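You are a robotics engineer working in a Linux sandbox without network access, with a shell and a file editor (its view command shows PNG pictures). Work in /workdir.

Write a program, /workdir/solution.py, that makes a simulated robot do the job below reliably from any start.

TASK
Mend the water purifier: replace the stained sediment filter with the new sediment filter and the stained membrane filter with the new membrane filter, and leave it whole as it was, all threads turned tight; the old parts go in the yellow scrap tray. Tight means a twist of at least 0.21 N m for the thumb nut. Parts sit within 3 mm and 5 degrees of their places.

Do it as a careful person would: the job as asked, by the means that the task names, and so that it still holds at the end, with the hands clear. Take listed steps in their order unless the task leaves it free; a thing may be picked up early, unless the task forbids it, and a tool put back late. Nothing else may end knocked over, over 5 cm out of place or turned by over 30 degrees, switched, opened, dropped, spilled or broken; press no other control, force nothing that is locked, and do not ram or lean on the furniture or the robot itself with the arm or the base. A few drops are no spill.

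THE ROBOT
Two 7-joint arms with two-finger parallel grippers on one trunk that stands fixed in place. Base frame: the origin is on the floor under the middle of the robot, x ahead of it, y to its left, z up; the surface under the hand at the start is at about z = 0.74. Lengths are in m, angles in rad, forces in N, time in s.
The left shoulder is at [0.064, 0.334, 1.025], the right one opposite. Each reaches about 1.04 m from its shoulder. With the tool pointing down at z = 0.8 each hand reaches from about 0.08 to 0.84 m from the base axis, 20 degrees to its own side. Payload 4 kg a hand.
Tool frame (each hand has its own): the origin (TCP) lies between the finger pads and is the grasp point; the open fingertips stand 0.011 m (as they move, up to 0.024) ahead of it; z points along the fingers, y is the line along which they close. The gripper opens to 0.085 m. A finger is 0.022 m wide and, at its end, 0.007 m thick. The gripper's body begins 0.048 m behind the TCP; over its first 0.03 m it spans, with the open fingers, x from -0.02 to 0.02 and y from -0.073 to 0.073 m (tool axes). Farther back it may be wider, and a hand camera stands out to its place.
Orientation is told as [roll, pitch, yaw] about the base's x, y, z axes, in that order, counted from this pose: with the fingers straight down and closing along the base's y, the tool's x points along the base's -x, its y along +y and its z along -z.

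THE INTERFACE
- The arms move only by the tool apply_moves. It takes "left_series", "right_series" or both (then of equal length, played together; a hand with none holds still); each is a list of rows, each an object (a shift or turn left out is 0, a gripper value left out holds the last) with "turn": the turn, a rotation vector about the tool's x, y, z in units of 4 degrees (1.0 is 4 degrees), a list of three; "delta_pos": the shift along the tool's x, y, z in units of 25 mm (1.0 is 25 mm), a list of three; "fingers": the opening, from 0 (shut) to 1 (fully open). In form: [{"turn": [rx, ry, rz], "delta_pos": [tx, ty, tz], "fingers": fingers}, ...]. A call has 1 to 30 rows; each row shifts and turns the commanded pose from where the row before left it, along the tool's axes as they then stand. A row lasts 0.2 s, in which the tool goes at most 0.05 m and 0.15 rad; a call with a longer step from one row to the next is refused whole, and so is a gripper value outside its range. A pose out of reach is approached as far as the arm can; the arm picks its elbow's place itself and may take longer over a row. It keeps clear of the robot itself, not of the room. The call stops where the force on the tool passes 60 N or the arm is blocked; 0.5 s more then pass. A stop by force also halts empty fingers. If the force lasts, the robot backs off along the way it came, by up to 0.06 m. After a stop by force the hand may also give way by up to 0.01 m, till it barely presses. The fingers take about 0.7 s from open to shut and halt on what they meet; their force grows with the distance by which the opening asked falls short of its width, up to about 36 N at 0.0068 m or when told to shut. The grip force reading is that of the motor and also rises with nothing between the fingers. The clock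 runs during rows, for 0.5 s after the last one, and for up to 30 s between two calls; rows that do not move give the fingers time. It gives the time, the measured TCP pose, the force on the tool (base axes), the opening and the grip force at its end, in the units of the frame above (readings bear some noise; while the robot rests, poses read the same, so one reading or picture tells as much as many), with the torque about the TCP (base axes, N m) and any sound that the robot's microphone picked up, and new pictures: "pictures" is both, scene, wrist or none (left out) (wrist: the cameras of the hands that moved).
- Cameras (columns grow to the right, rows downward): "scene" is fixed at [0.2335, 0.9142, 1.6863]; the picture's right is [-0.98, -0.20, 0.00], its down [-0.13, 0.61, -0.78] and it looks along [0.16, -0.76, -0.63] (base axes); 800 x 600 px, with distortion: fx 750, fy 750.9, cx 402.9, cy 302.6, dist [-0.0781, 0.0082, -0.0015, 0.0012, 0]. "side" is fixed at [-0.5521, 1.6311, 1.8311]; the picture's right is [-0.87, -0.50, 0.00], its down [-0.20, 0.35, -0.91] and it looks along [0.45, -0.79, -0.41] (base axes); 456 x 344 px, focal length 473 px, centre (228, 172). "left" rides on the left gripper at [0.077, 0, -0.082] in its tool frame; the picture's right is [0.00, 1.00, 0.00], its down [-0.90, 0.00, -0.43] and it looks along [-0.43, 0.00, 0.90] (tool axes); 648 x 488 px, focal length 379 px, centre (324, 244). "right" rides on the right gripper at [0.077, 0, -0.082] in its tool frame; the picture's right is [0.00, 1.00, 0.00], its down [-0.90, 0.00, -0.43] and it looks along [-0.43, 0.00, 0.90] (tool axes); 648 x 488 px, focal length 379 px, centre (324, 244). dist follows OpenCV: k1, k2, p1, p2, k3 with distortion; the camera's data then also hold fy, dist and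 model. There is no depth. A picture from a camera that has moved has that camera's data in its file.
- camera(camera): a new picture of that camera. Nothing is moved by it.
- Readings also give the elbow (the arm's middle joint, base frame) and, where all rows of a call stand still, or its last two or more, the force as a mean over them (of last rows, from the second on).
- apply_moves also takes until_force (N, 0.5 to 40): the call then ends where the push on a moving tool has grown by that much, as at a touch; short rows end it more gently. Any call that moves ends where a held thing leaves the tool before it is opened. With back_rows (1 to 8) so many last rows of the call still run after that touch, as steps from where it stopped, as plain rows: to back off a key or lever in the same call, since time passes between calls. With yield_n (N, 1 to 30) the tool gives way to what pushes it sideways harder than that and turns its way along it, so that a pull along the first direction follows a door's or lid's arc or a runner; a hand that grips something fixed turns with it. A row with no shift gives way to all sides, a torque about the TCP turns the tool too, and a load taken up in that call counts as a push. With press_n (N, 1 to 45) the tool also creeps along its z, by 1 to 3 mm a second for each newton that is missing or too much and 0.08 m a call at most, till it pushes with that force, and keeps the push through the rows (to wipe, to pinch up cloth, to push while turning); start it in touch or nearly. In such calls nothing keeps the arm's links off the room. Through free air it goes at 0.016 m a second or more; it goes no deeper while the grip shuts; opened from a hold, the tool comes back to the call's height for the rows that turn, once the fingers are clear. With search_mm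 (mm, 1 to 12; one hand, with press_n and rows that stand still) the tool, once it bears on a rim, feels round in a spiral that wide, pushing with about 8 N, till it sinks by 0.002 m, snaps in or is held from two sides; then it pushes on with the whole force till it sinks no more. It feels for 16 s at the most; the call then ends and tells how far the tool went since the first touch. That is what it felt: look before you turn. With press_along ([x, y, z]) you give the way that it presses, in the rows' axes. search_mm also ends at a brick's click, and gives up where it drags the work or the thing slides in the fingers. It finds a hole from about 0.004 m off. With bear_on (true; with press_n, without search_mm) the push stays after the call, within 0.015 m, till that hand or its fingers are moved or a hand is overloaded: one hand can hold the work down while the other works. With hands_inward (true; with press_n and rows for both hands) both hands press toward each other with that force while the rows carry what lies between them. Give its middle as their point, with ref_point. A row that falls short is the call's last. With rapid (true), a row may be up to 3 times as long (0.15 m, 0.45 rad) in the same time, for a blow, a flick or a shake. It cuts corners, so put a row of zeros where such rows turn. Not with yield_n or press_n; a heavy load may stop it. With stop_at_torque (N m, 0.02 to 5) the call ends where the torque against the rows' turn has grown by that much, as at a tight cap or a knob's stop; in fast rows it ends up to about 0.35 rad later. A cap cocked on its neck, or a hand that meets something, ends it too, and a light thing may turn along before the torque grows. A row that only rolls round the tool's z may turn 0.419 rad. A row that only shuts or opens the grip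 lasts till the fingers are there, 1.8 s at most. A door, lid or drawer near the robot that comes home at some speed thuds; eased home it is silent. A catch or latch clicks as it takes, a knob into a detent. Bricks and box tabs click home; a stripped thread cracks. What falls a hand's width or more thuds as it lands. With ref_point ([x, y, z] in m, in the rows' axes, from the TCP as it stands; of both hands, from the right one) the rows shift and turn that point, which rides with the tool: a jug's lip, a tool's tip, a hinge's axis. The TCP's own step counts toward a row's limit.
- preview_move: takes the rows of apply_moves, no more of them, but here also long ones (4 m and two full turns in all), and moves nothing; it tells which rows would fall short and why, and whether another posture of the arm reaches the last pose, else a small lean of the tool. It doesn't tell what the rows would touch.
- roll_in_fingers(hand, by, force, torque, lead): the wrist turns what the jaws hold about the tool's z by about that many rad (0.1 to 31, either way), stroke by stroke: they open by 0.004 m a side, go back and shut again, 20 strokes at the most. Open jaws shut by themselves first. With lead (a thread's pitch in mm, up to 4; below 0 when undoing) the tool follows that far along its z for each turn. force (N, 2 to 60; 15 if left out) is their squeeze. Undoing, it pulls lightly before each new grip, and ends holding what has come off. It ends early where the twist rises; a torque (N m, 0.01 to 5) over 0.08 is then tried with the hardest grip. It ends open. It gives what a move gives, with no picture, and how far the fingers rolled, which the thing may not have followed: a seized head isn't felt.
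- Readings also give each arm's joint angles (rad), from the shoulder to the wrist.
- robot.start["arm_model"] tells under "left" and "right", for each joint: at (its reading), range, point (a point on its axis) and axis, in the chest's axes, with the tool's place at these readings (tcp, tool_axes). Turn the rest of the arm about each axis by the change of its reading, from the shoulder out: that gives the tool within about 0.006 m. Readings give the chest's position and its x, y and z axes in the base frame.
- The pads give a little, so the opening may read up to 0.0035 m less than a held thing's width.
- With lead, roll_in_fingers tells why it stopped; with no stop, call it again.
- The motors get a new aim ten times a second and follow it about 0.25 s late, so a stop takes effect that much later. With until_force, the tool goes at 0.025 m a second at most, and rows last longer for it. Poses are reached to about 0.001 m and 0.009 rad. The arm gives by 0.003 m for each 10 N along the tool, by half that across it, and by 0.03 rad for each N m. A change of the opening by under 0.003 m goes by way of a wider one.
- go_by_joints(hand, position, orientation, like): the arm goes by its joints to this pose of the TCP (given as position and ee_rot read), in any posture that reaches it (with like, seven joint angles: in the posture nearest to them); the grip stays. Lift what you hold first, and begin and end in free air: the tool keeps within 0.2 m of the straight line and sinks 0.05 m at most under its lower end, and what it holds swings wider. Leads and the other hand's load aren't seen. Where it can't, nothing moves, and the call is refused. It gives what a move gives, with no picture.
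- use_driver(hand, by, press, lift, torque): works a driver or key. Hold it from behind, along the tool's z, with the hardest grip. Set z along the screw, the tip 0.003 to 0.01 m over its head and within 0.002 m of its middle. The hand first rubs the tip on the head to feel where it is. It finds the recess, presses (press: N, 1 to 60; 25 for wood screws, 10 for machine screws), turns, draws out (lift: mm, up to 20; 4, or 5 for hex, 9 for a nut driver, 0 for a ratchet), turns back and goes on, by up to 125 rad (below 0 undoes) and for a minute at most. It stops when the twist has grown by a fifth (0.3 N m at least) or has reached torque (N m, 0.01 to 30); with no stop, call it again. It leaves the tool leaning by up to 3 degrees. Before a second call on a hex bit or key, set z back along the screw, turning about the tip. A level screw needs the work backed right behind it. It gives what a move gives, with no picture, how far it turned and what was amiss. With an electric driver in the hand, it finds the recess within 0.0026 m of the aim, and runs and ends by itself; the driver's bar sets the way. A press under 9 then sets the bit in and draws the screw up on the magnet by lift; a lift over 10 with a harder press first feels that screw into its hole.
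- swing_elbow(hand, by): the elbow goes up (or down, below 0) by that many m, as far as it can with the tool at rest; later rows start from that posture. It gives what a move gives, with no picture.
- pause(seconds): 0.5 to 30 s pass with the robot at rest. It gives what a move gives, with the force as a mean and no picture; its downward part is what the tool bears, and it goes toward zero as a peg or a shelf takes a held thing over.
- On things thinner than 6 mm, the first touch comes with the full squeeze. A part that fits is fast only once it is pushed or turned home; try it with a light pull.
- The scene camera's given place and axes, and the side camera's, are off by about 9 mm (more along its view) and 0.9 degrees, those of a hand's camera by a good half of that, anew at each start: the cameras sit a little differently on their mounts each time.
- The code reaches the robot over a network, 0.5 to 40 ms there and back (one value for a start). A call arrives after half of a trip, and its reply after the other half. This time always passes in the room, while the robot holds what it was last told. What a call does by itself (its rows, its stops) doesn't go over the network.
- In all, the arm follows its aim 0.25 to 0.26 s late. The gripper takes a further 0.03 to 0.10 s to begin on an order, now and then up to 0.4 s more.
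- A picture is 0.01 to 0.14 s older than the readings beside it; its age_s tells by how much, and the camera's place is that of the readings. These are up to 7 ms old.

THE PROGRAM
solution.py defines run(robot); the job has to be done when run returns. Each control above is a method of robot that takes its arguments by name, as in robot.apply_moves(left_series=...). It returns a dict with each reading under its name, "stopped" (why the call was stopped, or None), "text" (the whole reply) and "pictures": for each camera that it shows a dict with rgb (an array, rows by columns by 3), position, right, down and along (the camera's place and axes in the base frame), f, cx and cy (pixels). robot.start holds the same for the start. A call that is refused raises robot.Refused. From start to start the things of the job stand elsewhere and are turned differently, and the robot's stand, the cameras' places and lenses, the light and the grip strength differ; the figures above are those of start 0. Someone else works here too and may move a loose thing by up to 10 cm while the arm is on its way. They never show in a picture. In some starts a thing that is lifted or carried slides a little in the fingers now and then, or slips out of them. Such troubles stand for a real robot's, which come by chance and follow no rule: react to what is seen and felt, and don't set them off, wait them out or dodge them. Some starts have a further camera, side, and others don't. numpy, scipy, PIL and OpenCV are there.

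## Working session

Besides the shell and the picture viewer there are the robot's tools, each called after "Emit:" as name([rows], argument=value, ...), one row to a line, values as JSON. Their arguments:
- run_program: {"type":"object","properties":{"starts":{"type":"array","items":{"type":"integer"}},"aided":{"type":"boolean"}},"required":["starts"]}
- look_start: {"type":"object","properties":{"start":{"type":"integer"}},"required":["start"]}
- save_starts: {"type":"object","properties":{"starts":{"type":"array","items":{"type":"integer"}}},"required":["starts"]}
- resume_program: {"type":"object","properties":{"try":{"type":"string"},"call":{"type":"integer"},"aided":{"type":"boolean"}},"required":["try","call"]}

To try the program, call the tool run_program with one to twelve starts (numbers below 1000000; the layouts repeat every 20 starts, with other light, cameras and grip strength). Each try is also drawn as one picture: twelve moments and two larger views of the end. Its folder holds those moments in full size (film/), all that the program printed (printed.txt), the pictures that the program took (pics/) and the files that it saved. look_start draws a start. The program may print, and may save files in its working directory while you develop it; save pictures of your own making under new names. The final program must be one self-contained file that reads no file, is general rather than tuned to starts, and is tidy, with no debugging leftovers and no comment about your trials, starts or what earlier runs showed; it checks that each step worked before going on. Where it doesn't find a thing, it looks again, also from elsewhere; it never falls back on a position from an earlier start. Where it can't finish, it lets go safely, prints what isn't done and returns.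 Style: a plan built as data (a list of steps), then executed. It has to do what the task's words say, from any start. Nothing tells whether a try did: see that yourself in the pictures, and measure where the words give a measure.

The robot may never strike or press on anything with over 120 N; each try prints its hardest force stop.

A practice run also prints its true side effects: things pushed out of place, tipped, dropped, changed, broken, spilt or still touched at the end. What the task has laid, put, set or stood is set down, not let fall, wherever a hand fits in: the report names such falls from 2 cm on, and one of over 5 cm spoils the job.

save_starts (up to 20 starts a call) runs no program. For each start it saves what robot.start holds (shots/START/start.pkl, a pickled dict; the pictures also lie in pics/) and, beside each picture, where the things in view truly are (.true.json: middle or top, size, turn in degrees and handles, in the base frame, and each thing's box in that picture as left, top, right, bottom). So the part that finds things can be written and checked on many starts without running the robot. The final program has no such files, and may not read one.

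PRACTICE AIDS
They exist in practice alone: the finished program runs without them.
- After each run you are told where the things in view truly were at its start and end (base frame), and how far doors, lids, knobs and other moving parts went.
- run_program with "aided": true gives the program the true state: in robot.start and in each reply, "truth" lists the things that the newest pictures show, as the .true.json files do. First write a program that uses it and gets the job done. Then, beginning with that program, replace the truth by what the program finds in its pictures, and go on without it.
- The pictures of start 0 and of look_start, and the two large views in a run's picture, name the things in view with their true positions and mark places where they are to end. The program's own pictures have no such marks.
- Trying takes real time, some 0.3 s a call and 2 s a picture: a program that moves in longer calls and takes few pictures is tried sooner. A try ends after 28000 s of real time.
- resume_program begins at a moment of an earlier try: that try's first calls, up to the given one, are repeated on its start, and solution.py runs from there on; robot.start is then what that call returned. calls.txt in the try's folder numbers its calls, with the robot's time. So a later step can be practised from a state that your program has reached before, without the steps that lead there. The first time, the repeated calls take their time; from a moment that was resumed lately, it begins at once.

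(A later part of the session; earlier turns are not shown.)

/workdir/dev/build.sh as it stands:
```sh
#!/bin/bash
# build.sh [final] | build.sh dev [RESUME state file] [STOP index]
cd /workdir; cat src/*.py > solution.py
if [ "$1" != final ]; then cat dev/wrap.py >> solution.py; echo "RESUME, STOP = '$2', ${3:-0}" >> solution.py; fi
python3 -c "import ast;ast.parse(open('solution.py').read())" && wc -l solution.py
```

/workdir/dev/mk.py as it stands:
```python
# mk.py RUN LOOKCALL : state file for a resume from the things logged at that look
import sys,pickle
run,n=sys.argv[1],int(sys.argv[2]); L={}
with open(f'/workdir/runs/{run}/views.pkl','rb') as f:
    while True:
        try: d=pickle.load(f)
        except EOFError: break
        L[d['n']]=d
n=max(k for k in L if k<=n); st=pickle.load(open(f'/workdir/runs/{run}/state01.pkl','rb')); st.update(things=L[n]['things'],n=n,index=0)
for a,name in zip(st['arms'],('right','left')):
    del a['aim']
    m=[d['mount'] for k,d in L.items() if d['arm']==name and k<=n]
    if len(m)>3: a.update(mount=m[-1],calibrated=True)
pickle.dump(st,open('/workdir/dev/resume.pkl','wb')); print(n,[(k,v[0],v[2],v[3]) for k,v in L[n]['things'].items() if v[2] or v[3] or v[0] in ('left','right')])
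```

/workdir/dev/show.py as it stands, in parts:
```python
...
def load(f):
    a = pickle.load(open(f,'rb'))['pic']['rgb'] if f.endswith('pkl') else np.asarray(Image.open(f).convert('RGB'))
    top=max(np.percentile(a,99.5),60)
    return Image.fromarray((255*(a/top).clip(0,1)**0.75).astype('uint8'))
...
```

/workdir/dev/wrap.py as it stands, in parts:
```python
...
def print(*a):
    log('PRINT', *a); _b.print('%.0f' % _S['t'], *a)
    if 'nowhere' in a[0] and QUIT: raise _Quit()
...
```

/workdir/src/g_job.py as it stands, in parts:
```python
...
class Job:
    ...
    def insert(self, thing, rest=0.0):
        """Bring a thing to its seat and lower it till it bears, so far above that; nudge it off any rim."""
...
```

```bash
cd /workdir; cat src/g_job.py
```

```text
# ---------------------------------------------------------------- the job

SURVEY = [(0.34, -0.26, 1.22, -0.6), (0.58, -0.28, 1.12, -0.6), (0.56, -0.05, 1.12, 0.0),
          (0.32, -0.03, 1.22, 0.0), (0.32, 0.12, 1.15, 0.0)]
SEARCH = SURVEY + [(0.48, 0.1, 1.1, -0.8), (0.48, 0.1, 1.1, -2.8), (0.45, -0.25, 1.15, -2.0), (0.45, -0.25, 1.15, -3.8)]
PITCH = 0.00125 / (2 * np.pi)   # a nut's rise for each radian
THREAD = 0.0078                 # a loose nut rests this far above its seat
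WIGGLES = (0.0008, 0.0016, 0.0024, 0.0032, 0.0016, 0.004, 0.0016)


class Job:
    """The steps of the job. Each checks its own result, and can be begun again after a Trouble."""

    def __init__(self, robot):
        self.arms = [Arm(robot, 'right'), Arm(robot, 'left')]
        self.bench = Bench()

    # ---- looking

    def use(self, arm):
        """Get the other arm out of the way, and this one's camera calibrated."""
        for other in self.arms:
            if other is not arm:
                other.travel(other.rest)
        if not arm.calibrated and not self.bench.base.lost:
            self.calibrate(arm, [], FIXED)

    def views_around(self, arm, place, z, back=0.0):
        """Views of a place from three sides, with the tool so far back from it."""
        views = []
        for turn in (0.9, 2.5, 4.1):
            yaw = arm.easy_yaw(place, turn)
            x, y = place - turned(np.array([back, 0]), yaw)
            arm.travel(arm.drawn_in(tool_down(x, max(y, arm.wall + 0.16), max(z, arm.carrying_height()), yaw)))
            views.append(arm.look())
        return views

    def calibrate(self, arm, views, play):
        """Fit the camera's place on the hand to views of the purifier from all around."""
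        base = self.bench.base
        views += self.views_around(arm, transform(base.pose, np.array([-0.1 * (arm.name == 'left'), 0, 0]))[:2], 1.07)
        guess = base.local
        for tilt in [(0, 0), *ring(0.04, 4)]:
            arm.mount = frame(turn=(*tilt, 0))
            if fit(base, views, self.bench.scene, play, calibrate=True, reaches=(28, 20, 12, 12, 6, 6, 3, 2)) > SURE:
                arm.calibrated = True
                return
            arm.mount, base.local = frame(), guess
        base.lose()
        raise Trouble('the purifier does not look as it should')

    def survey(self):
        """Find the things, and where the table is free."""
        arm, bench = self.arms[0], self.bench
        self.use(arm)
        views = []
        for viewpoint in SURVEY:
            arm.travel(tool_down(*viewpoint))
            views.append(arm.look())
        parts = [thing for thing in bench.things.values() if thing.holder is bench.base]
        bench.base.put(candidates(BASE, parts, views, [], TABLE, around(frame(), np.inf))[0])
        bench.base.lost = False
        self.calibrate(arm, views, ON_TABLE)
        for thing in bench.things.values():
            if thing.lost:
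                bench.locate(thing, views)
        bench.table = Table(views, bench.scene)
        arm.wall = bench.table.wall

    def find(self, thing):
        """Find a lost thing, however it lies: around where it was, or else where a look from afar suggests."""
        arm, seen_before = self.arms[0], thing.pose[2, 3] > 0
        if seen_before and self.look_around(thing):
            return
        for viewpoint in SEARCH:
            self.use(arm)
            arm.travel(tool_down(*viewpoint))
            if self.bench.locate(thing, [arm.look()], fallen=thing.kind.hold) and self.look_around(thing):
                return
        raise Trouble(f'the {thing.name} is nowhere to be seen')

    def look_around(self, thing):
        """Look from three sides at where a thing may be; again if it is off their middle. Gives whether it is there."""
        for _ in range(2):
            thing.lose()
            last = thing.pose
            arm = max(self.arms, key=lambda arm: min(arm.ceiling(last[:2, 3]), 1.0))
            self.use(arm)
            views = self.views_around(arm, last[:2, 3], 1.04, back=0.07)
            if not self.bench.locate(thing, views, 0.2, fallen=thing.kind.hold) or apart(thing.pose, last) < 0.07:
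                break
        if not thing.lost and thing.kinds is not NUTS:
            self.bench.locate_neighbours(thing, views)
        return not thing.lost

    def sight(self, arm, thing=None, earlier=None):
        """Look whether all is where it was, and fix a thing's place, also by an earlier view. Gives the view."""
        view, target = arm.look(), thing and (thing.holder or thing)
        for moved in self.bench.review(view, target):
            raise Trouble(f'the {moved.name} is not where it was')
        if earlier:
            latest = target.local
            fit(target, [earlier, view], self.bench.scene, reaches=(7, 3, 2))
            if apart(target.local, latest) > 0.004:
                target.local = latest
        return view

    # ---- handling

    def arm_for(self, thing, *poses, headroom=0.0):
        """The arm that can lift a thing at all of these poses; the right one where both can with ease."""
        def margin(arm):
            return min(0.03, *(arm.headroom(thing, pose[:2, 3]) for pose in poses))
        arm = max(self.arms, key=margin)
        return arm if margin(arm) >= headroom else None

    def arm_at(self, thing, pose):
        """The arm for a thing at a pose. A loose one need not go straight up all the way: it can be drawn in."""
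        arm = self.arm_for(thing, pose, headroom=-0.12 * thing.loose)
        if arm is None:
            raise Trouble(f'no arm can lift the {thing.name} at {pose[:2, 3].round(2)}')
        return arm

    def lower(self, arm, goal, within=0.0):
        """Go down to a pose, or to within some height over it, feeling for anything in the way."""
        if arm.move(goal, step=0.005, until_force=5) and (arm.pose - goal)[2, 3] > within:
            raise arm.snag(f'the {arm.name} hand met something on its way down')

    def approach(self, arm, thing, hold, turn):
        """Bring the hand close to a hold, with a look from high up and another from close by. Gives the hold's pose."""
        def tool(back=0.0):
            pose = thing.footing @ level(0, 0, 0, turn) @ hold.tool
            pose = shifted(pose, -back * (pose[:3, 2] if hold.tight else DOWN[2]))
            return arm.under_ceiling(pose, pose[2, 3])

        self.use(arm)
        arm.come_over(tool(), CLEAR + thing.hang)
        arm.hold = hold
        arm.grip(hold.opening)
        view = self.sight(arm, thing)
        close = 0.07 if hold.tight else 0.045 if thing.kind is thing.kinds[0] else 0.1
        if hold.tight:
            arm.lean(at_height(tool(close), arm.aim[2, 3]))
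        self.lower(arm, tool(close) if hold.tight else plumb(tool(close)))
        self.sight(arm, thing, view)
        arm.lean(tool(close))
        arm.way_out = arm.aim if hold.tight else None
        return tool()

    def grasp(self, arm, thing, hold=None, goal=None):
        """Shut the fingers on a thing: with this hold, or else with the one that fits in best."""
        _, hold, turn = self.bench.way_in(arm, thing, hold and [(0.0, hold)], goal)
        tool = self.approach(arm, thing, hold, turn)
        self.lower(arm, tool, within=0.013 if hold.tight and tool[2, 2] < -0.95 else 0.004)
        self.shut(arm, thing)
        if hold.tight and abs(tool[2, 0]) < 0.1 and abs(arm.opening - hold.width + 0.001) < 0.002:
            arm.hold = replace(thing.kind.hold)     # the thing has squared itself to the pads

    def shut(self, arm, thing):
        """Shut the fingers, and check that they hold the thing. A loose one may be caught by another part."""
        arm.grip(0)
        if -0.004 < arm.opening - arm.hold.width < 0.004 + 0.005 * abs(arm.pose[2, 1]):
            return
        if thing.loose and arm.hold.topple is None and 0.0095 < arm.opening < arm.hold.opening - 0.004:
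            arm.hold = replace(arm.hold, width=arm.opening)
            return
        arm.grip(arm.hold.opening)
        thing.lose()
        raise arm.snag(f'the fingers did not get hold of the {thing.name}')

    def lift(self, arm, thing):
        """Take up the thing that is between the shut fingers."""
        seen, before = np.linalg.inv(arm.pose) @ thing.pose, (thing.holder, thing.local)
        flipped, force = thing.kind.period > 0 and (seen @ arm.hold.tool)[1, 1] < 0, 12 if thing.holder else 8
        thing.holder, thing.local = arm, np.linalg.inv(level(0, 0, 0, np.pi * flipped) @ arm.hold.tool)
        thing.local[[0, 2], 3] = seen[[0, 2], 3]
        arm.held = thing
        if arm.feel(min(0.03, arm.ceiling(arm.aim[:2, 3]) - arm.aim[2, 3]), force, step=0.005):
            arm.held, (thing.holder, thing.local) = None, before
            arm.grip(arm.hold.opening)
            raise arm.snag(f'the {thing.name} is stuck')
        arm.rise(arm.carrying_height())

    def pick_up(self, arm, thing, hold=None, goal=None):
        self.grasp(arm, thing, hold, goal)
        self.lift(arm, thing)
        if arm.hold.topple is not None:
            thing.turn_up(arm.hold.topple)

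    def take_away(self, neighbour, thing):
        arm = self.arm_at(neighbour, neighbour.pose)
        self.pick_up(arm, neighbour)
        self.set_down(neighbour, self.bench.free_spot(neighbour, [arm], 0.02 * around(thing.pose, 0.09)))

    def drag_out(self, arm, thing):
        """Press the shut fingers on a thing, and draw it toward more room."""
        tool = self.approach(arm, thing, *self.bench.way_in(arm, thing, presses(thing))[1:])
        self.lower(arm, shifted(tool, (0, 0, 0.004)), within=0.008)
        arm.feel(-0.012, force=2)
        arm.drag(self.bench.way_out(arm, thing))
        arm.rise(arm.carrying_height())
        self.find(thing)

    def best_arm(self, arm, thing, options=None):
        """This arm, unless the other gets at a thing much better; and with what ease."""
        ease = {each: self.bench.way_in(each, thing, options)[0]
                for each in self.arms if each is arm or each.headroom(thing, thing.pose[:2, 3]) > 0}
        best = max(ease, key=lambda each: ease[each] + 0.04 * (each is arm))
        return best, ease[best]

    def get_at(self, thing, goal):
        """Pick a thing up; but if it is hemmed in, take a loose neighbour away or drag it out instead."""
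        first = goal is not None and self.arm_for(thing, thing.pose, goal) or self.arm_at(thing, thing.pose)
        arm, ease = self.best_arm(first, thing) if thing.loose else (first, 0.0)
        if ease > HEMMED:
            return self.pick_up(arm, thing, goal=goal)
        dragger, drag_ease = self.best_arm(first, thing, presses(thing))
        if neighbour := self.bench.hindrance(first, thing):
            self.take_away(neighbour, thing)
        elif drag_ease > ease:
            self.drag_out(dragger, thing)
        else:
            self.pick_up(arm, thing, goal=goal)
        for arm in self.arms:
            arm.snags.clear()

    def set_right(self, arm, thing):
        """Set down a thing that is held in an odd way and look at it; if it is ready to be turned up, take it so."""
        self.put_away(thing)
        kind, pose = thing.kind, thing.pose
        self.find(thing)
        askew = nearest_yaw(kind, thing.pose, heading(pose)) - heading(pose)
        if kind.slant and thing.kind is kind and apart(thing.pose, pose) < 0.02 and abs(askew) < 0.3:
            self.pick_up(arm, thing, kind.slant)

    def fetch(self, thing, goal=None):
        """Get a thing, upright, into a hand that can bring it to the goal; if need be by way of the table."""
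        for arm in self.arms:
            if arm.held not in (None, thing):
                self.put_away(arm.held)
        for _ in range(10):
            arm = thing.holder
            if arm not in self.arms:
                self.get_at(thing, goal)
            elif arm.hold is not thing.kinds[0].hold:
                self.set_right(arm, thing)
            elif goal is not None and arm.headroom(thing, goal[:2, 3]) < 0:
                self.set_down(thing, self.bench.free_spot(thing, [arm, self.arm_at(thing, goal)]))
            else:
                return arm
        raise Trouble(f'the {thing.name} cannot be got upright into a hand')

    def let_go(self, arm, thing):
        """Open the fingers and leave. A slanted hand backs out; a thing that topples sinks along its lower finger."""
        arm.held, hold = None, arm.hold
        arm.grip(hold.width + 0.005 if hold.topple else hold.opening)
        if hold.topple is not None:
            arm.move(shifted(arm.aim, (*-0.045 * arm.aim[:2, 2], 0)), step=0.002)
        elif arm.aim[2, 2] > -0.99:
            arm.move(arm.aim @ frame((0, 0, -0.03)))
        arm.rise(CLEAR + thing.hang)

    def set_down(self, thing, spot, holder=None):
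        """Set the held thing down at a spot on the table or in the tray, and see that it rests there."""
        arm, bench = thing.holder, self.bench
        tool = spot @ np.linalg.inv(thing.local)
        arm.come_over(tool, arm.carrying_height())
        self.sight(arm, holder)
        arm.lean(at_height(tool, arm.aim[2, 3]))
        self.lower(arm, shifted(tool, (0, 0, 0.04)))
        if not arm.feel(-0.09, force=3, step=0.003):
            raise Trouble(f'the {thing.name} found nothing to stand on')
        early = (thing.pose - spot)[2, 3]
        thing.put(level(*thing.pose[:2, 3], spot[2, 3], heading(thing.pose)), arm)
        if early > 0.016:
            raise arm.snag(f'the {thing.name} met something on its way down')
        thing.put(thing.pose, holder)
        self.let_go(arm, thing)
        if not arm.hold.topple and fit(thing, [arm.look()], bench.scene) < SURE:
            thing.lose()
            raise Trouble(f'the {thing.name} is not where it was set down')

    def put_away(self, thing):
        self.set_down(thing, self.bench.free_spot(thing, [thing.holder]))

    def start_over(self, thing, why):
        """Set the held thing down, to be looked at and gripped anew."""
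        self.put_away(thing)
        thing.lose()
        raise Trouble(f'the {thing.name} {why}')

    def insert(self, thing, rest=0.0):
        """Bring a thing to its seat and lower it till it bears, so far above that; nudge it off any rim."""
        bench = self.bench
        arm = self.fetch(thing, bench.seat(thing))
        place, yaw, turn = bench.seat(thing)[:2, 3], heading(bench.base.pose), 0.0
        if thing.kind is NUT:
            turn = arm.easy_yaw(place) - yaw
        elif not thing.kind.period:
            turn = min((0, np.pi), key=lambda flip: arm.strain(place, yaw + flip))

        def goal(rise):
            return bench.seat(thing) @ level(0, 0, rest + rise, turn) @ np.linalg.inv(thing.local)

        aside = goal(0)[:3, 1] * np.sign(goal(0)[:2, 1] @ (arm.chain.shoulder[:2] - place))
        arm.come_over(shifted(goal(0), 0.06 * aside), arm.carrying_height())
        known, view = bench.base.pose, self.sight(arm, bench.base)
        if thing.kind is PLATE and apart(bench.base.pose, known) + STUD * abs(heading(bench.base.pose) - yaw) < 0.005:
            bench.base.put(known)       # the plate hides so much that the earlier looks tell more
        arm.come_over(goal(0), arm.carrying_height())
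        self.lower(arm, arm.under_ceiling(goal(0), goal(0.05)[2, 3]))
        if thing.kind is not PLATE:
            self.sight(arm, bench.base, view)
            arm.move(at_height(goal(0), arm.aim[2, 3]))
        nearly_in = 0
        for radius in WIGGLES:
            if not arm.feel(goal(-0.008)[2, 3] - arm.aim[2, 3], force=2, step=0.0012):
                break
            short = (arm.pose - goal(0))[2, 3]
            nearly_in += short < arm.hold.slack and thing.kind is not NUT
            if short < 0.0025 or nearly_in > 2 or thing.kind is NUT and self.on_stud(arm):
                return arm
            arm.wiggle(0.0008 * nearly_in or radius)
        self.start_over(thing, 'does not go into its place')

    def check_seated(self, arm, thing):
        """Touch the top of a part with the shut fingers, to tell that it sits in its place."""
        touch = tool_down(*thing.pose[:2, 3], thing.pose[2, 3] + thing.kind.top + FINGERTIP, heading(arm.aim))
        arm.grip(0)
        for z in (arm.aim[2, 3], touch[2, 3] + 0.02):
            arm.move(arm.under_ceiling(touch, z))
        touched = arm.feel(touch[2, 3] - 0.004 - arm.aim[2, 3], force=3, step=0.0015)
        proud = (arm.pose - touch)[2, 3]
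        arm.rise(CLEAR + thing.hang)
        if not touched:
            thing.lose()
        elif proud > 0.002:
            thing.local = shifted(thing.local, (0, 0, proud))
        else:
            return
        raise Trouble(f'the {thing.name} does not sit in its place')

    # ---- turning nuts

    def hold_nut(self, nut):
        arm = self.arm_at(nut, nut.pose)
        self.grasp(arm, nut)
        return arm

    def regrip(self, arm, nut, way, least=0.8):
        """Take a new hold on a nut if little room is left for a stroke one way. Gives how long that can be."""
        if arm.spin_room(way) < least:
            arm.grip(NUT.hold.opening)
            arm.spin(-way * arm.spin_room(-way), (nut.pose @ NUT.hold.tool - arm.aim)[2, 3])
            if arm.spin_room(way) < least:
                self.grasp(arm, nut)        # comes anew, with the elbow away from the wall
            else:
                self.shut(arm, nut)
        return arm.spin_room(way)

    def stroke(self, arm, nut, angle, **options):
        """Turn a nut along its thread. Gives whether the guard on the torque ended that."""
        yaw = heading(arm.aim) + angle / 2
        stopped = arm.spin(angle, PITCH * angle, **options)
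        nut.local = shifted(nut.local, (0, 0, PITCH * (angle / 2 + wrap(heading(arm.aim) - yaw))))
        return stopped

    def run_down(self, arm, nut, gap):
        """Turn a nut down till it is so far above its seat. Gives whether it got stiff before that."""
        while (angle := (self.bench.gap(nut) - gap) / PITCH) > 0.3:
            if self.stroke(arm, nut, -min(self.regrip(arm, nut, -1), angle),
                           step=0.4 if self.bench.gap(nut) > 0.0015 else 0.2, stop_at_torque=0.12):
                return True
        return False

    def wrench(self, arm, nut, torque):
        """Turn a nut in small steps. Gives whether the twist reached the torque, or all that the fingers can give."""
        twists, least = [0.0] * 3, 1.0
        for _ in range(int(self.regrip(arm, nut, -1, least=1.6) / 0.08)):
            self.stroke(arm, nut, -0.08, step=0.05)
            twists.append(arm.moment[2])
            means, least = np.convolve(twists, np.ones(3) / 3, 'valid'), min(least, arm.opening)
            slipping = means.max() > 0.7 * torque and twists[-1] < means.max() / 2 and arm.opening > least + 0.001
            if means[-1] >= torque or slipping:
                return True
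        return False

    def on_stud(self, arm):
        """Whether the held nut is hemmed in from both sides."""
        start, blocked = arm.aim, []
        for side in (1, -1):
            blocked.append(arm.move(start @ frame((0, 0.003 * side, 0)), step=0.001, until_force=4))
            arm.move(start)
        return all(blocked)

    def on_thread(self, arm, nut):
        """Whether a light pull shows the held nut to be on its thread. If not, it stays lifted."""
        start = arm.aim
        held = arm.feel(0.005, force=3.5, step=0.001)
        if held:
            arm.move(start)
        else:
            nut.local = shifted(nut.local, (0, 0, 0.005))
        return held

    # ---- the steps

    def unscrew(self, nut):
        if nut.holder is not self.bench.base:
            return
        arm, limit = self.hold_nut(nut), self.bench.gap(nut) + 1.5 * THREAD
        while self.bench.gap(nut) < limit:
            self.stroke(arm, nut, self.regrip(arm, nut, 1))
            if self.bench.gap(nut) > 0.7 * THREAD and not self.on_thread(arm, nut):
                return self.lift(arm, nut)
        raise Trouble(f'the {nut.name} does not come off')

    def lay_aside(self, thing):
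        if thing.loose and thing.kind is thing.kinds[0] and thing.pose[2, 3] < TABLE + 0.002:
            return
        arm, plate = self.fetch(thing), self.bench.things['clamp plate']
        taken = 0.0
        if plate.holder is self.bench.base:
            taken = height_map([Thing('room for the plate', [PLATE], None, self.bench.free_spot(plate, self.arms[:1]))])
        self.set_down(thing, self.bench.free_spot(thing, [arm], taken))

    def scrap(self, thing):
        tray = self.bench.tray
        if not self.bench.in_tray(thing) or thing.holder in self.arms:
            arm = self.fetch(thing, tray.pose)
            self.set_down(thing, self.bench.scrap_spot(thing, arm), tray)

    def put_in(self, thing):
        bench = self.bench
        if thing.holder is bench.base:
            self.lay_aside(thing)
        arm = self.insert(thing)
        arm.feel(-0.012, force=8, step=0.0015)
        thing.put(bench.seat(thing), bench.base)
        self.let_go(arm, thing)
        self.check_seated(arm, thing)

    def screw_on(self, nut):
        """Start a nut on its stud, and run it down till it is nearly home."""
        bench = self.bench
        if nut.holder is bench.base:
            arm = self.hold_nut(nut)
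        else:
            arm = self.insert(nut, THREAD)
            arm.feel(-0.006, force=2, step=0.001)
            arm.held = None
            nut.put(shifted(bench.seat(nut), (0, 0, THREAD)), bench.base)
        for gap in (THREAD - 0.003, 0.001):
            self.run_down(arm, nut, gap)
            if not self.on_thread(arm, nut):
                self.lift(arm, nut)
                self.start_over(nut, 'did not take the thread')
        self.let_go(arm, nut)

    def tighten(self, nut, torque=None):
        """Turn a nut down till it bears on the plate, and then on to a torque."""
        arm, tight = self.hold_nut(nut), False
        while not tight and self.run_down(arm, nut, -0.004):
            tight = torque is None or self.wrench(arm, nut, torque)
        nut.local = self.bench.seats[nut.name]
        self.let_go(arm, nut)
        if not tight:
            raise Trouble(f'the {nut.name} does not get tight')

    def withdraw(self):
        """Set down whatever is held, and get the hands clear."""
        for arm in self.arms:
            if arm.held:
                self.put_away(arm.held)
            arm.travel(arm.rest)

    # ---- running them

    def back_off(self):
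        """Bring both hands up into free air."""
        for arm in self.arms:
            if not arm.held and arm.hold and arm.opening < arm.hold.opening - 0.004:
                arm.grip(arm.hold.opening)
            arm.rise(arm.carrying_height())

    def attempt(self, step, arguments):
        """Do a step, starting it again after a Trouble. Gives whether it got done."""
        arguments = [self.bench.things.get(argument, argument) for argument in arguments]
        for _ in range(12):
            try:
                self.back_off()
                for thing in self.bench.things.values():
                    if thing.lost and step not in (Job.survey, Job.withdraw):
                        self.find(thing)
                step(self, *arguments)
                return True
            except Trouble as trouble:
                print(f'{step.__name__}: {trouble}')
        return False


PLAN = [
    (Job.survey,),
    (Job.lay_aside, 'first pipe'),
    (Job.lay_aside, 'second pipe'),
    (Job.unscrew, 'first nut'),
    (Job.lay_aside, 'first nut'),
    (Job.unscrew, 'second nut'),
    (Job.lay_aside, 'second nut'),
    (Job.lay_aside, 'clamp plate'),
    (Job.scrap, 'stained sediment filter'),
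    (Job.put_in, 'new sediment filter'),
    (Job.scrap, 'stained membrane filter'),
    (Job.put_in, 'new membrane filter'),
    (Job.put_in, 'clamp plate'),
    (Job.screw_on, 'second nut'),
    (Job.screw_on, 'first nut'),
    (Job.tighten, 'first nut'),
    (Job.tighten, 'second nut', 0.45),
    (Job.tighten, 'first nut', 0.45),
    (Job.put_in, 'second pipe'),
    (Job.put_in, 'first pipe'),
    (Job.withdraw,),
]


def run(robot):
    job = Job(robot)
    for index, (step, *arguments) in enumerate(PLAN):
        if not job.attempt(step, arguments):
            job.attempt(Job.withdraw, [])
            print('Not done:', '; '.join(' '.join(map(str, [step.__name__, *rest])) for step, *rest in PLAN[index:]))
            return
    print('The purifier is mended.')
```

```bash
cd /workdir; python3 - <<'E'
import pickle,sys
sys.path.insert(0,'.')
L={}
with open('/workdir/runs/046_start4/views.pkl','rb') as f:
    while True:
        try: d=pickle.load(f)
        except EOFError: break
        L[d['n']]=d
for n in sorted(L):
    if 175<n<230:
        t=L[n]['things']
        print(n,[(k,v[0],v[2],v[3],v[1][:3,3].round(3)) for k,v in t.items() if 'pipe' in k])
E
sed -n 180,200p runs/046_start4/calls.txt | cut -c1-150
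```

```text
181 [('first pipe', 'purifier', False, 0, array([-0.076,  0.   ,  0.168])), ('second pipe', 'right', False, 2, array([-0.   , -0.004,  0.031]))]
192 [('first pipe', 'purifier', False, 0, array([-0.076,  0.   ,  0.168])), ('second pipe', None, False, 2, array([0.252, 0.083, 0.74 ]))]
195 [('first pipe', 'purifier', False, 0, array([-0.076,  0.   ,  0.168])), ('second pipe', None, True, 2, array([0.254, 0.084, 0.74 ]))]
198 [('first pipe', 'purifier', False, 0, array([-0.076,  0.   ,  0.168])), ('second pipe', None, True, 2, array([0.254, 0.084, 0.74 ]))]
201 [('first pipe', 'purifier', False, 0, array([-0.076,  0.   ,  0.168])), ('second pipe', None, True, 2, array([0.254, 0.084, 0.74 ]))]
205 [('first pipe', 'purifier', False, 0, array([-0.076,  0.   ,  0.168])), ('second pipe', None, False, 2, array([0.254, 0.084, 0.74 ]))]
208 [('first pipe', 'purifier', False, 0, array([-0.076,  0.   ,  0.168])), ('second pipe', None, False, 2, array([0.254, 0.084, 0.74 ]))]
217 [('first pipe', 'purifier', False, 0, array([-0.076,  0.   ,  0.168])), ('second pipe', 'right', False, 1, array([-0.   , -0.004,  0.025]))]
229 [('first pipe', 'purifier', False, 0, array([-0.076,  0.   ,  0.168])), ('second pipe', None, False, 1, array([ 0.353, -0.259,  0.74 ]))]
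180 411.4 s pause
181 411.5 s camera
182 412.8 s apply_moves
183 419.3 s apply_moves
184 421.2 s apply_moves
185 424.8 s apply_moves
186 425.7 s apply_moves
187 426.9 s apply_moves
188 428.8 s apply_moves
189 429.9 s apply_moves
190 430.9 s apply_moves
191 431.9 s pause
192 431.9 s camera
193 436.9 s go_by_joints
194 437.9 s pause
195 437.9 s camera
196 443.2 s go_by_joints
197 444.2 s pause
198 444.3 s camera
199 449.1 s go_by_joints
200 450.1 s pause
```

```bash
cd /workdir; cat src/b_models.py; cat dev/wrap.py
```

```text
# ---------------------------------------------------------------- models

PAINT = {'table': (0.62, 0.62, 0.62), 'white': (0.95, 0.95, 0.95), 'steel': (0.7, 0.7, 0.7),
         'slate': (0.27, 0.28, 0.3), 'black': (0.15, 0.15, 0.16), 'brown': (0.5, 0.32, 0.18),
         'orange': (0.85, 0.45, 0.15), 'green': (0.2, 0.58, 0.33), 'blue': (0.15, 0.42, 0.75),
         'purple': (0.45, 0.25, 0.58), 'yellow': (0.8, 0.71, 0.4), 'ochre': (0.46, 0.34, 0.1),
         'gloss': (1.2, 1.2, 1.2), 'unknown': (np.nan,) * 3}
HUES = {'orange': (24, 12), 'yellow': (48, 10), 'green': (145, 25), 'blue': (213, 16), 'purple': (275, 22)}


@dataclass
class Solid:
    """An upright cylinder (size: radius) or box (size: half lengths), with holes (x, radius)."""
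    paint: str
    bottom: float
    top: float
    size: object
    at: tuple = (0.0, 0.0)
    holes: tuple = ()

    def hit(self, eye, rays):
        """How far each ray from the eye goes till it meets the solid, and how well lit it is there."""
        start = eye - (*self.at, 0)

        def slab(axis, low, high):
            return np.sort((np.array([[low], [high]]) - start[axis]) / rays[:, axis], axis=0)

        def tube(x, radius):
            offset = start[:2] - (x, 0)
            a, b = (rays[:, :2] ** 2).sum(1), rays[:, :2] @ offset
            root = np.sqrt(b * b - a * (offset @ offset - radius ** 2))
            return np.array([-b - root, -b + root]) / a

        with np.errstate(all='ignore'):
            spans = [slab(2, self.bottom, self.top)]
            if np.isscalar(self.size):
                spans.append(tube(0, self.size))
            else:
                spans += [slab(axis, -half, half) for axis, half in enumerate(self.size)]
            near, far = np.max([s[0] for s in spans], 0), np.min([s[1] for s in spans], 0)
            light = np.ones(len(rays))
            for hole in self.holes:
                enter, leave = tube(*hole)
                within = (enter < near) & (near < leave)
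                near[within], light[within] = leave[within], 0.6
            return np.where((near < far) & (near > 0), near, np.inf), light

    def contains(self, points):
        x, y, z = (points - (*self.at, 0)).T
        within = np.hypot(x, y) < self.size if np.isscalar(self.size) else (np.abs(np.c_[x, y]) < self.size).all(1)
        for at, radius in self.holes:
            within &= np.hypot(x - at, y) > radius
        return within & (self.bottom < z) & (z < self.top)

    def corners(self):
        """Points that span the solid."""
        outline = ring(self.size, 12) if np.isscalar(self.size) else lattice((-1, 1), (-1, 1)) * self.size
        return np.array([(*xy, z) for xy in outline + self.at for z in (self.bottom, self.top)])

    def outline(self, eye, step):
        """Points, with their directions, on the lines that may show as edges from the eye."""
        rims, posts = [], []
        circles = list(self.holes)
        if np.isscalar(self.size):
            circles.append((0, self.size))
            away = eye[:2] - self.at
            if np.hypot(*away) > self.size:
                angles = np.arctan2(away[1], away[0]) + np.array([-1, 1]) * np.arccos(self.size / np.hypot(*away))
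                posts = self.size * np.c_[np.cos(angles), np.sin(angles)]
        else:
            corners = np.array([(-1, -1), (1, -1), (1, 1), (-1, 1)]) * self.size
            for a, b in zip(corners, np.roll(corners, 1, 0)):
                length = np.hypot(*(b - a))
                along = np.arange(0.005, length - 0.0049, step)[:, None]
                rims.append((a + along * (b - a) / length, np.tile((b - a) / length, (len(along), 1))))
        for x, radius in circles:
            unit = ring(1, int(max(8, 2 * np.pi * radius / step)))
            rims.append((radius * unit + (x, 0), unit[:, ::-1] * (-1, 1)))
        lines = [np.c_[xy, np.full(len(xy), z), way, np.zeros(len(xy))]
                 for xy, way in rims for z in (self.bottom, self.top)]
        lines += [[(*xy, z, 0, 0, 1)] for xy in posts for z in np.arange(self.bottom + step, self.top, 2 * step)]
        lines = np.concatenate(lines)
        return lines[:, :3] + (*self.at, 0), lines[:, 3:]


@dataclass(eq=False)
class Hold:
    """A way to hold a thing."""
    tool: np.ndarray            # the tool's pose in the thing's frame
    width: float                # the opening that reads while it is held
    opening: float              # the opening with which the hand comes and goes
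    turns: tuple = (0, np.pi)   # turns of the tool about the vertical that serve as well
    topple: float = None        # of a hold that turns a fallen thing up: the rest of the turn, which it makes by itself
    slack: float = 0.009        # how far the thing may slide in the fingers, and still be told from one on a rim
    roll: float = 0.0           # how far the tool may lean along the line on which the fingers close
    tight: bool = False         # whether it is for a tight place, where the hand comes and goes along its own axis

    def variants(self):
        """The same hold for tight places, less open and leaning about the finger pads; each with its cost."""
        for roll, pitch in np.concatenate([[(0, 0)], ring(0.2), ring(0.45), ring(0.7)]).round(3):
            lean = np.hypot(roll, pitch)
            tool = self.tool @ frame((0, 0, 0.01), (roll, pitch, 0)) @ frame((0, 0, -0.01))
            for spare, cost in ((0.015, 0.02), (0.007, 0.026)) * int(abs(roll) <= self.roll):
                yield (cost + 0.03 * lean + 0.005 * (roll != 0) + 0.012 * (pitch != 0),
                       replace(self, tool=shifted(tool, (0, 0, 0.008 * lean)), tight=True,
                               opening=self.width + spare + 0.007 * abs(roll)))


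@dataclass(eq=False)
class Kind:
    """A kind of thing as it stands or lies, in a level frame on the surface under it."""
    solids: list
    marks: list                 # (look, height, points) for the coarse search; '-' negates a look
    period: float               # the turn after which it looks the same; 0 if it is round
    hold: Hold = None
    slant: Hold = None          # of a fallen thing: the hold that turns it up
    body: np.ndarray = field(default_factory=frame)     # the frame of the solids
    faint: bool = False         # whether it may look darker than the table as well as lighter
    tries: int = 1              # at how many yaws it is fitted, where the marks do not tell its yaw

    @property
    def top(self):
        return max(solid.top for solid in self.solids)

    def corners(self):
        return transform(self.body, np.concatenate([solid.corners() for solid in self.solids]))


YAWS = np.radians(np.arange(0, 360, 15))
QUARTER = np.pi / 2


def filter_kinds(colour, body):
    """A filter standing, and lying."""
    solids = [Solid(body, 0, 0.1243, 0.0252), Solid(colour if body == 'white' else body, 0.0425, 0.1185, 0.0256),
              Solid(colour, 0.12, 0.137, 0.0118), Solid(body, 0.13, 0.152, 0.005)]
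    shell, label = ('white', colour) if body == 'white' else ('orange', 'orange')
    standing = Kind(solids, [(colour, 0.137, ring(0.0085)), (shell, 0.124, ring(0.02)), (label, 0.08, ring(0.008))],
                    0, Hold(tool_down(0, 0, 0.11), 0.049, 0.08, YAWS, slack=0.015))
    lying = Kind(solids, [(colour, 0.026, lattice((0.06, 0.064), (-0.005, 0.005))),
                          (label, 0.026, lattice((-0.02, 0, 0.02, 0.035), (-0.017, 0, 0.017))),
                          (shell, 0.026, lattice((-0.06, -0.045), (-0.017, 0, 0.017))),
                          ('-' + label, 0.026, lattice((-0.02, 0.03), (-0.04, 0.04)))],
                 2 * np.pi, Hold(tool_down(0, 0, 0.034), 0.049, 0.08, roll=0.2),
                 Hold(slanted((0.027, 0, 0.03), 0, pitch=0.75), 0.049, 0.08, (0,), 0.0),
                 frame((-0.07, 0, 0.0256), (0, QUARTER, 0)))
    return standing, lying


def walls(paint, top, x, y, thickness):
    half = thickness / 2
    return [wall for side in (-1, 1) for wall in (Solid(paint, 0, top, (half, y), (side * (x - half), 0)),
                                                  Solid(paint, 0, top, (x, half), (0, side * (y - half))))]


SLOTS = {'orange': -0.114, 'green': -0.038, 'blue': 0.038, 'purple': 0.114}
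STUD = 0.16
BASE = Kind([Solid('white', 0, 0.031, (0.1793, 0.0544))]
            + [Solid(colour, 0.03, 0.048, 0.031, (x, 0), ((0, 0.026),)) for colour, x in SLOTS.items()]
            + [Solid('steel', 0.03, 0.178, 0.004, (x, 0)) for x in (-STUD, STUD)]
            + [Solid('blue', 0.03, 0.042, 0.0076, (x, 0.038)) for x in (-STUD, STUD)],
            [(colour, 0.045, ring(0.028, x=x)) for colour, x in SLOTS.items()], 2 * np.pi)
TRAY = Kind([Solid('ochre', 0, 0.004, (0.072, 0.097)), *walls('ochre', 0.0445, 0.073, 0.098, 0.001),
             *walls('yellow', 0.045, 0.075, 0.1, 0.003)],
            [('yellow', 0.045, lattice((-0.065, 0, 0.065), (-0.09, -0.03, 0.03, 0.09))),
             ('-yellow', 0.045, lattice((-0.09, 0.09), (-0.08, 0, 0.08))),
             ('-yellow', 0.045, lattice((-0.055, 0, 0.055), (-0.115, 0.115)))], np.pi)
HOLES = tuple((x, 0.0122) for x in SLOTS.values()) + ((-STUD, 0.0048), (STUD, 0.0048))
PLATE = Kind([Solid('slate', 0, 0.01, (0.1752, 0.024), holes=HOLES), Solid('slate', 0.01, 0.034, (0.017, 0.006)),
              Solid('unknown', 0, 0.0001, (0.17, 0.013))],
             [('dark', 0.01, lattice(np.linspace(-0.165, 0.165, 12), (-0.017, 0.017))),
              ('-dark', 0.01, lattice(np.linspace(-0.15, 0.15, 6), (-0.034, 0.034))),
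              ('-dark', 0.01, lattice((-0.187, 0.187), (-0.012, 0.012)))],
             np.pi, Hold(tool_down(0, 0, 0.038), 0.012, 0.036, roll=0.45))
PLATE_TIPPED = Kind(PLATE.solids, [(look, 0.025, points * (1, 0.75)) for look, _, points in PLATE.marks], 2 * np.pi,
                    Hold(slanted((0, 0.0112, 0.0318), 0.024, roll=-0.644), 0.01, 0.028, (0,), 0.7),
                    body=frame((0, 0, 0.0252), (-2.214, 0, 0)), tries=2)


def nut_marks(z):
    return [('dark', z, ring(0.008)), ('-dark', z, ring(0.025, 12))]


NUT = Kind([Solid('black', 0, 0.006, 0.009), Solid('black', 0.006, 0.0175, 0.0147)], nut_marks(0.0175),
           0, Hold(tool_down(0, 0, 0.028), 0.028, 0.044, YAWS))
NUT_SLANT = Hold(slanted((0, 0, 0.015), 0.0175, pitch=0.96), 0.028, 0.044, (0,), 0.0)
NUT_ON_EDGE = Kind(NUT.solids, nut_marks(0.0145), 2 * np.pi, Hold(tool_down(0, 0, 0.027), 0.028, 0.044, roll=0.2),
                   NUT_SLANT, frame((-0.012, 0, 0.0145), (0, QUARTER, 0)), tries=6)
NUT_UPSIDE_DOWN = replace(NUT, marks=nut_marks(0.0115), hold=replace(NUT.hold, tool=tool_down(0, 0, 0.0255)),
                          slant=NUT_SLANT, body=frame((0, 0, 0.0175), (0, np.pi, 0)))


def pipe_marks(z):
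    return [('pale', z, lattice(np.linspace(-0.04, 0.04, 9), (0,))),
            ('-pale', z, lattice(np.linspace(-0.02, 0.02, 4), (-0.014, 0.014))),
            ('-pale', z, lattice((-0.056, 0.056), (0,)))]


PIPE = Kind([Solid('white', 0.02, 0.0265, (0.038, 0.007)), Solid('white', 0.0155, 0.0285, (0.038, 0.004))]
            + [Solid(*part, (x, 0)) for x in (-0.038, 0.038)
               for part in (('blue', 0, 0.0022, 0.0098), ('white', 0.001, 0.029, 0.0095),
                            ('gloss', 0.0289, 0.0291, 0.0085))],
            pipe_marks(0.029), np.pi, Hold(tool_down(0, 0, 0.03), 0.0136, 0.04, roll=0.7), faint=True)
PIPE_FALLEN = Hold(tool_down(0, 0, 0.027), 0.0136, 0.032, roll=0.2)
PIPE_ON_SIDE = Kind(PIPE.solids, pipe_marks(0.013) + [('pale', 0.016, lattice((-0.038, 0.038), (-0.015, -0.008)))],
                    2 * np.pi, PIPE_FALLEN, replace(PIPE_FALLEN, turns=(0,), topple=0.44),
                    frame((0, -0.022, 0.0096), (-QUARTER, 0, 0)), faint=True)
PIPE_MOUTHS = [Solid(paint, -depth, 0, radius, (x, 0)) for x in (-0.038, 0.038)
               for paint, depth, radius in (('white', 0.001, 0.0095), ('black', 0.0011, 0.005))]
PIPE_BY_LEG = Hold(level(0.038, 0, 0, QUARTER) @ slanted((0, 0, 0.0275), 0.0185, pitch=0.96), 0.018, 0.034, (0,), 0.0)
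PIPE_UPSIDE_DOWN = Kind(PIPE.solids + PIPE_MOUTHS, pipe_marks(0.012) + [('dark', 0.03, lattice((-0.038, 0.038), (0,)))],
                        np.pi, PIPE_FALLEN, PIPE_BY_LEG, frame((0, 0, 0.029), (np.pi, 0, 0)), faint=True)
NUTS = NUT, NUT_ON_EDGE, NUT_UPSIDE_DOWN
PIPES = PIPE, PIPE_ON_SIDE, PIPE_UPSIDE_DOWN


class Thing:
    """A thing and where it is: by itself (holder None), in another thing, or in a hand.

    Its kinds are the ways in which it may rest: upright, and then each a turn farther from that.
    """

    def __init__(self, name, kinds, holder=None, local=None):
        self.name, self.kinds, self.kind, self.holder = name, kinds, kinds[0], holder
        self.local, self.lost = (frame(), True) if local is None else (local, False)

    @property
    def pose(self):
        return self.local if self.holder is None else self.holder.pose @ self.local

    @property
    def loose(self):
        """Whether it is a part that lies about."""
        return self.holder is None and self.kind.hold is not None

    @property
    def footing(self):
        """Its pose, made level unless it is plainly tilted."""
        return self.pose if self.pose[2, 2] < 0.988 else level(*self.pose[:3, 3], heading(self.pose))

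    @property
    def body(self):
        return self.pose @ self.kind.body

    @property
    def middle(self):
        return transform(self.body, np.array([0, 0, self.kind.top / 2]))

    @property
    def hang(self):
        """How far below the TCP it reaches when it is carried."""
        return self.kinds[0].hold.tool[2, 3]

    def put(self, pose, holder=None):
        self.holder = holder
        self.local = pose if holder is None else np.linalg.inv(holder.pose) @ pose

    def lose(self):
        self.put(self.pose)
        self.lost = True

    def turn_up(self, topple):
        """Count it as of the next kind toward upright, and as having toppled that way about its x axis."""
        before, self.kind = self.kind, self.kinds[self.kinds.index(self.kind) - 1]
        middle = frame((0, 0, self.kind.top / 2))
        self.local = self.local @ before.body @ middle @ frame(turn=(topple, 0, 0))
        self.local = self.local @ np.linalg.inv(self.kind.body @ middle)


def finger_solids(opening):
    """The fingers in the tool frame, a little too large."""
    inner = opening / 2
    return [solid for side in (-1, 1) for solid in (
        Solid('unknown', -0.03, 0.026, (0.012, 0.009), (0, side * (inner + 0.008))),
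        Solid('unknown', -0.06, -0.008, (0.021, 0.04), (0, side * (inner + 0.04))))]


def hand_points(opening):
    """Points that cover the hand, the space between its fingers, its camera and the wrist, in the tool frame."""
    pad, sheet = opening / 2, lattice((-1, 0, 1), np.linspace(-1, 1, 7))
    tiers = [(z, lattice((-0.011, 0, 0.011), (-pad - thick, -pad, pad, pad + thick)))
             for z, thick in ((0.022, 0.008), (0.008, 0.009), (-0.006, 0.013))]
    tiers += [(0.022, sheet[:7] * (0, pad)), (-0.022, sheet * (0.016, pad + 0.033)), (-0.06, ring(0.044, 12))]
    tiers += [(z, sheet * (0.02, pad / 3 + 0.06)) for z in (-0.046, -0.08, -0.12, -0.16)]
    tiers += [(z, lattice((0.07, 0.1), (-0.03, 0, 0.03))) for z in (-0.068, -0.1, -0.13, -0.16)]
    tiers += [(z, ring(0.056 if z > -0.25 else 0.065, 16)) for z in np.arange(-0.085, -0.36, -0.03)]
    return np.array([(*xy, z) for z, points in tiers for xy in points])




# ================= practice wrapper (not part of the final program)
import builtins as _b, pickle as _pk, os as _os, time as _time, traceback as _tb
np.set_printoptions(suppress=True, linewidth=250, precision=1)
_S = dict(t=0.0, n=0, truth=None, cpu=0.0)
def log(*a):
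    with open('log.txt', 'a') as f: _b.print('%4d %6.1f' % (_S['n'], _S['t']), *a, file=f)
def print(*a):
    log('PRINT', *a); _b.print('%.0f' % _S['t'], *a)
    if 'nowhere' in a[0] and QUIT: raise _Quit()
class _Quit(Exception): pass
QUIT = True; MAXN = 1400
class _Robot:
    def __init__(s, robot): s._r = robot; s.start = robot.start; s.Refused = robot.Refused
    def __getattr__(s, name):
        if name.startswith('_'): raise AttributeError(name)
        def f(**k):
            _S['n'] += 1
            if _S['n'] > MAXN: raise _Quit()
            try: r = getattr(s._r, name)(**k)
            except s.Refused as e:
                log('REFUSED', name, k, e); raise
            _S['t'] = r.get('t', _S['t'])
            if name == 'camera': _S['truth'] = r.get('truth'); return r
            if name == 'pause': return r
            a = k.get('hand') or ('left' if 'left_series' in k else 'right')
            rows = k.get(a + '_series', [])
            what = 'joints' if not rows else 'grip' if 'fingers' in rows[0] else 'rows%d' % len(rows)
            ex = [l[:110] for l in r['text'].split('\n') if not l.startswith(('left_', 'right_', 'chest', 't:', 'hardest', 'stops so far', 'truth')) and 'joints allow' not in l]
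            ex = ['FORCE' if 'changed by as much' in l else 'TORQUE' if 'torque grew' in l else l for l in ex]
            log('  ', a[0], what, *[f'{x}={k[x]}' for x in k if x in ('until_force', 'stop_at_torque', 'press_n')], np.array(r[a + '_position']) * 1000, 'rot', r[a + '_ee_rot'], 'F', r[a + '_wrist_force'], 'M', r[a + '_moment'], 'w', r[a + '_gripper_width'], 'elb', np.round(np.array(r[a + '_elbow']) * 100).astype(int), *ex)
            return r
        return f
def _true(thing):
    if not _S['truth']: return ''
    name = {'purifier': 'purifier base', 'scrap tray': 'scrap'}.get(thing.name, thing.name.replace('new ', ''))
    name = 'thumb nut' if 'nut' in name else 'link pipe' if 'pipe' in name else name
    c = thing.middle
    xs = [x for x in _S['truth'] if x['name'] == name]
    if not xs: return 'true -'
    x = min(xs, key=lambda x: np.linalg.norm(np.array(x.get('centre', x.get('top'))) - c))
    dy = np.degrees(wrap(heading(thing.pose) - np.radians(x['yaw']), np.pi)) if thing.kind.period else 0
    return f"err {(c - x.get('centre', x.get('top'))) * 1000} {dy:.1f} tilt {x.get('tilt')}"
_fit = fit
def fit(thing, views, scene, *a, **k):
    p = thing.pose; s = _fit(thing, views, scene, *a, **k)
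    log('  fit', thing.name + "'" * thing.kinds.index(thing.kind), 'sup %.2f' % s, 'moved', (thing.pose - p)[:3, 3] * 1000, 'at', thing.pose[:3, 3] * 1000, '%.1f' % np.degrees(heading(thing.pose)), _true(thing))
    return s
_look = Arm.look
def _dump(job):
    return {t.name: (t.holder.name if t.holder else None, t.local, t.lost, t.kinds.index(t.kind)) for t in job.bench.things.values()}
def _lookw(self):
    v = _look(self); job = _S['job']
    with open('views.pkl', 'ab') as f:
        _pk.dump(dict(n=_S['n'], arm=self.name, tool=self.pose, opening=self.opening, mount=self.mount, things=_dump(job), truth=_S['truth']), f)
    log('LOOK', self.name, ('held %s %s' % (self.held.name, _true(self.held))) if self.held else '')
    return v
Arm.look = _lookw
_approach = Job.approach
def _approachw(self, arm, thing, hold, turn):
    if hold.tight:
        t = hold.tool; e = self.bench.way_in(arm, thing, [(0, hold)])[0]
        print('on purpose: tight', arm.name, thing.name + "'" * thing.kinds.index(thing.kind), 'pitch %.2f roll %.2f open %.0f ease %.3f call %d' % (t[2, 0], t[2, 1], hold.opening * 1000, e, _S['n']))
    return _approach(self, arm, thing, hold, turn)
Job.approach = _approachw
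_ta = Job.take_away
def _taw(self, n, thing):
    print('on purpose: take away', n.name); return _ta(self, n, thing)
Job.take_away = _taw
_attempt = Job.attempt
def _attemptw(self, step, arguments):
    _S['index'] += 1
    with open('state%02d.pkl' % _S['index'], 'wb') as f:
        _pk.dump(dict(index=_S['index'], n=_S['n'], t=_S['t'], start={k: _S['start'][k] for k in ('arm_model', 'chest position')}, things=_dump(self), table=self.bench.table and {k: v for k, v in vars(self.bench.table).items()},
                      arms=[dict(mount=a.mount, calibrated=a.calibrated, aim=a.aim, held=a.held and a.held.name) for a in self.arms]), f)
    log('STEP', _S['index'], step.__name__, *arguments, 'cpu %.0f' % _time.process_time())
    return _attempt(self, step, arguments)
Job.attempt = _attemptw
_init = Job.__init__
def _initw(self, robot):
    _init(self, robot); _S['job'] = self; st = _S.get('state')
    if st:
        holders = {**self.bench.things, **{a.name: a for a in self.arms}}
        for name, (h, local, lost, *k) in st['things'].items():
            t = self.bench.things[name]; t.holder, t.local, t.lost, t.kind = holders.get(h), local, lost, t.kinds[k[0] if k else 0]
        self.bench.table = Table.__new__(Table); vars(self.bench.table).update(st['table']); tb = self.bench.table
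        if 'clutter' in vars(tb): tb.to_clutter = distance_to(tb.clutter > 0)
        self.arms[0].wall = tb.wall
        if 'top' not in vars(tb): tb.top = (XS[:, None] > XS[np.flatnonzero(tb.bare.any(1))[0] - 3]) & (YS > tb.wall)
        for a, d in zip(self.arms, st['arms']):
            vars(a).update(d); a.held = self.bench.things.get(d['held']); a.hold = a.held and a.held.kind.hold
Job.__init__ = _initw
_run = run
def run(robot):
    global PLAN
    robot = _Robot(robot); _S['index'] = -1; plan = PLAN
    if robot.start['t'] > 1:
        st = _S['state'] = _pk.load(open(RESUME, 'rb')); robot.start = {**robot.start, **st['start']}
        _S.update(index=st['index'] - 1, n=st['n'], t=st['t']); PLAN = PLAN[st['index']:]
    if STOP: PLAN = PLAN[:STOP - _S['index'] - 1]
    _S['start'] = robot.start
    try: _run(robot)
    except _Quit: pass
    except Exception:
        log(_tb.format_exc()); raise
    finally: PLAN = plan
    log('END cpu %.0f' % _time.process_time())
```

```bash
cd /workdir; python3 dev/mk.py 046_start4 198; dev/build.sh dev /workdir/dev/resume.pkl; echo "PLAN = [(Job.put_in, 'second pipe'), (Job.withdraw,)]; MAXN = 400" >> solution.py
```

```text
198 [('second pipe', None, True, 2)]
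1858 solution.py
```

Emit:
resume_program(try="046_start4", call=190, aided=true)

```text
start 4: the program ran to its end; ended at 817 s after 161 calls; force stops 0; side effects: none; picture: runs/048_start4/film.png
truly, at the start (base frame, m): purifier base middle [0.52, -0.16, 0.829], turned -105.0 degrees; sediment filter middle [0.364, -0.157, 0.816], turned -22.0 degrees; carbon filter middle [0.53, -0.123, 0.846], turned -105.0 degrees; membrane filter middle [0.33, -0.006, 0.816], turned 20.0 degrees; polishing filter middle [0.49, -0.27, 0.846], turned -105.0 degrees; clamp plate middle [0.52, -0.16, 0.912], turned -105.0 degrees; link pipe middle [0.54, -0.086, 0.923], turned -105.0 degrees; link pipe middle [0.5, -0.233, 0.923], turned -105.0 degrees; thumb nut middle [0.562, -0.005, 0.914], turned -105.0 degrees; thumb nut middle [0.478, -0.314, 0.914], turned -105.0 degrees; stained sediment filter middle [0.55, -0.05, 0.846], turned -105.0 degrees; stained membrane filter middle [0.51, -0.196, 0.846], turned -105.0 degrees; scrap top [0.484, -0.456, 0.744], turned -83.0 degrees; purifier leaflet middle [0.752, -0.117, 0.873], turned -85.0 degrees; black can cover middle [0.5, 0.205, 0.762], turned -90.0 degrees; blue lock grip middle [0.375, 0.19, 0.752], turned -90.0 degrees
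truly, at the end (base frame, m): purifier base middle [0.52, -0.16, 0.829], turned -105.0 degrees; sediment filter middle [0.435, 0.037, 0.816], turned 8.0 degrees; carbon filter middle [0.53, -0.123, 0.846], turned -105.0 degrees; membrane filter middle [0.33, -0.006, 0.816], turned 21.0 degrees; polishing filter middle [0.49, -0.27, 0.846], turned -105.0 degrees; clamp plate middle [0.52, -0.16, 0.912], turned -105.0 degrees; link pipe middle [0.54, -0.086, 0.923], turned -105.0 degrees; link pipe middle [0.5, -0.233, 0.923], turned -105.0 degrees; thumb nut middle [0.562, -0.005, 0.914], turned -105.0 degrees; thumb nut middle [0.478, -0.314, 0.914], turned -105.0 degrees; stained sediment filter middle [0.55, -0.05, 0.846], turned -105.0 degrees; stained membrane filter middle [0.51, -0.196, 0.846], turned -105.0 degrees; scrap top [0.484, -0.456, 0.744], turned -83.0 degrees; orange gas can middle [0.36, 0.325, 0.805], turned -90.0 degrees; pot support middle [0.283, 0.435, 0.764], turned 0.0 degrees; pot support middle [0.283, 0.485, 0.764], turned 0.0 degrees
817 The purifier is mended.
```

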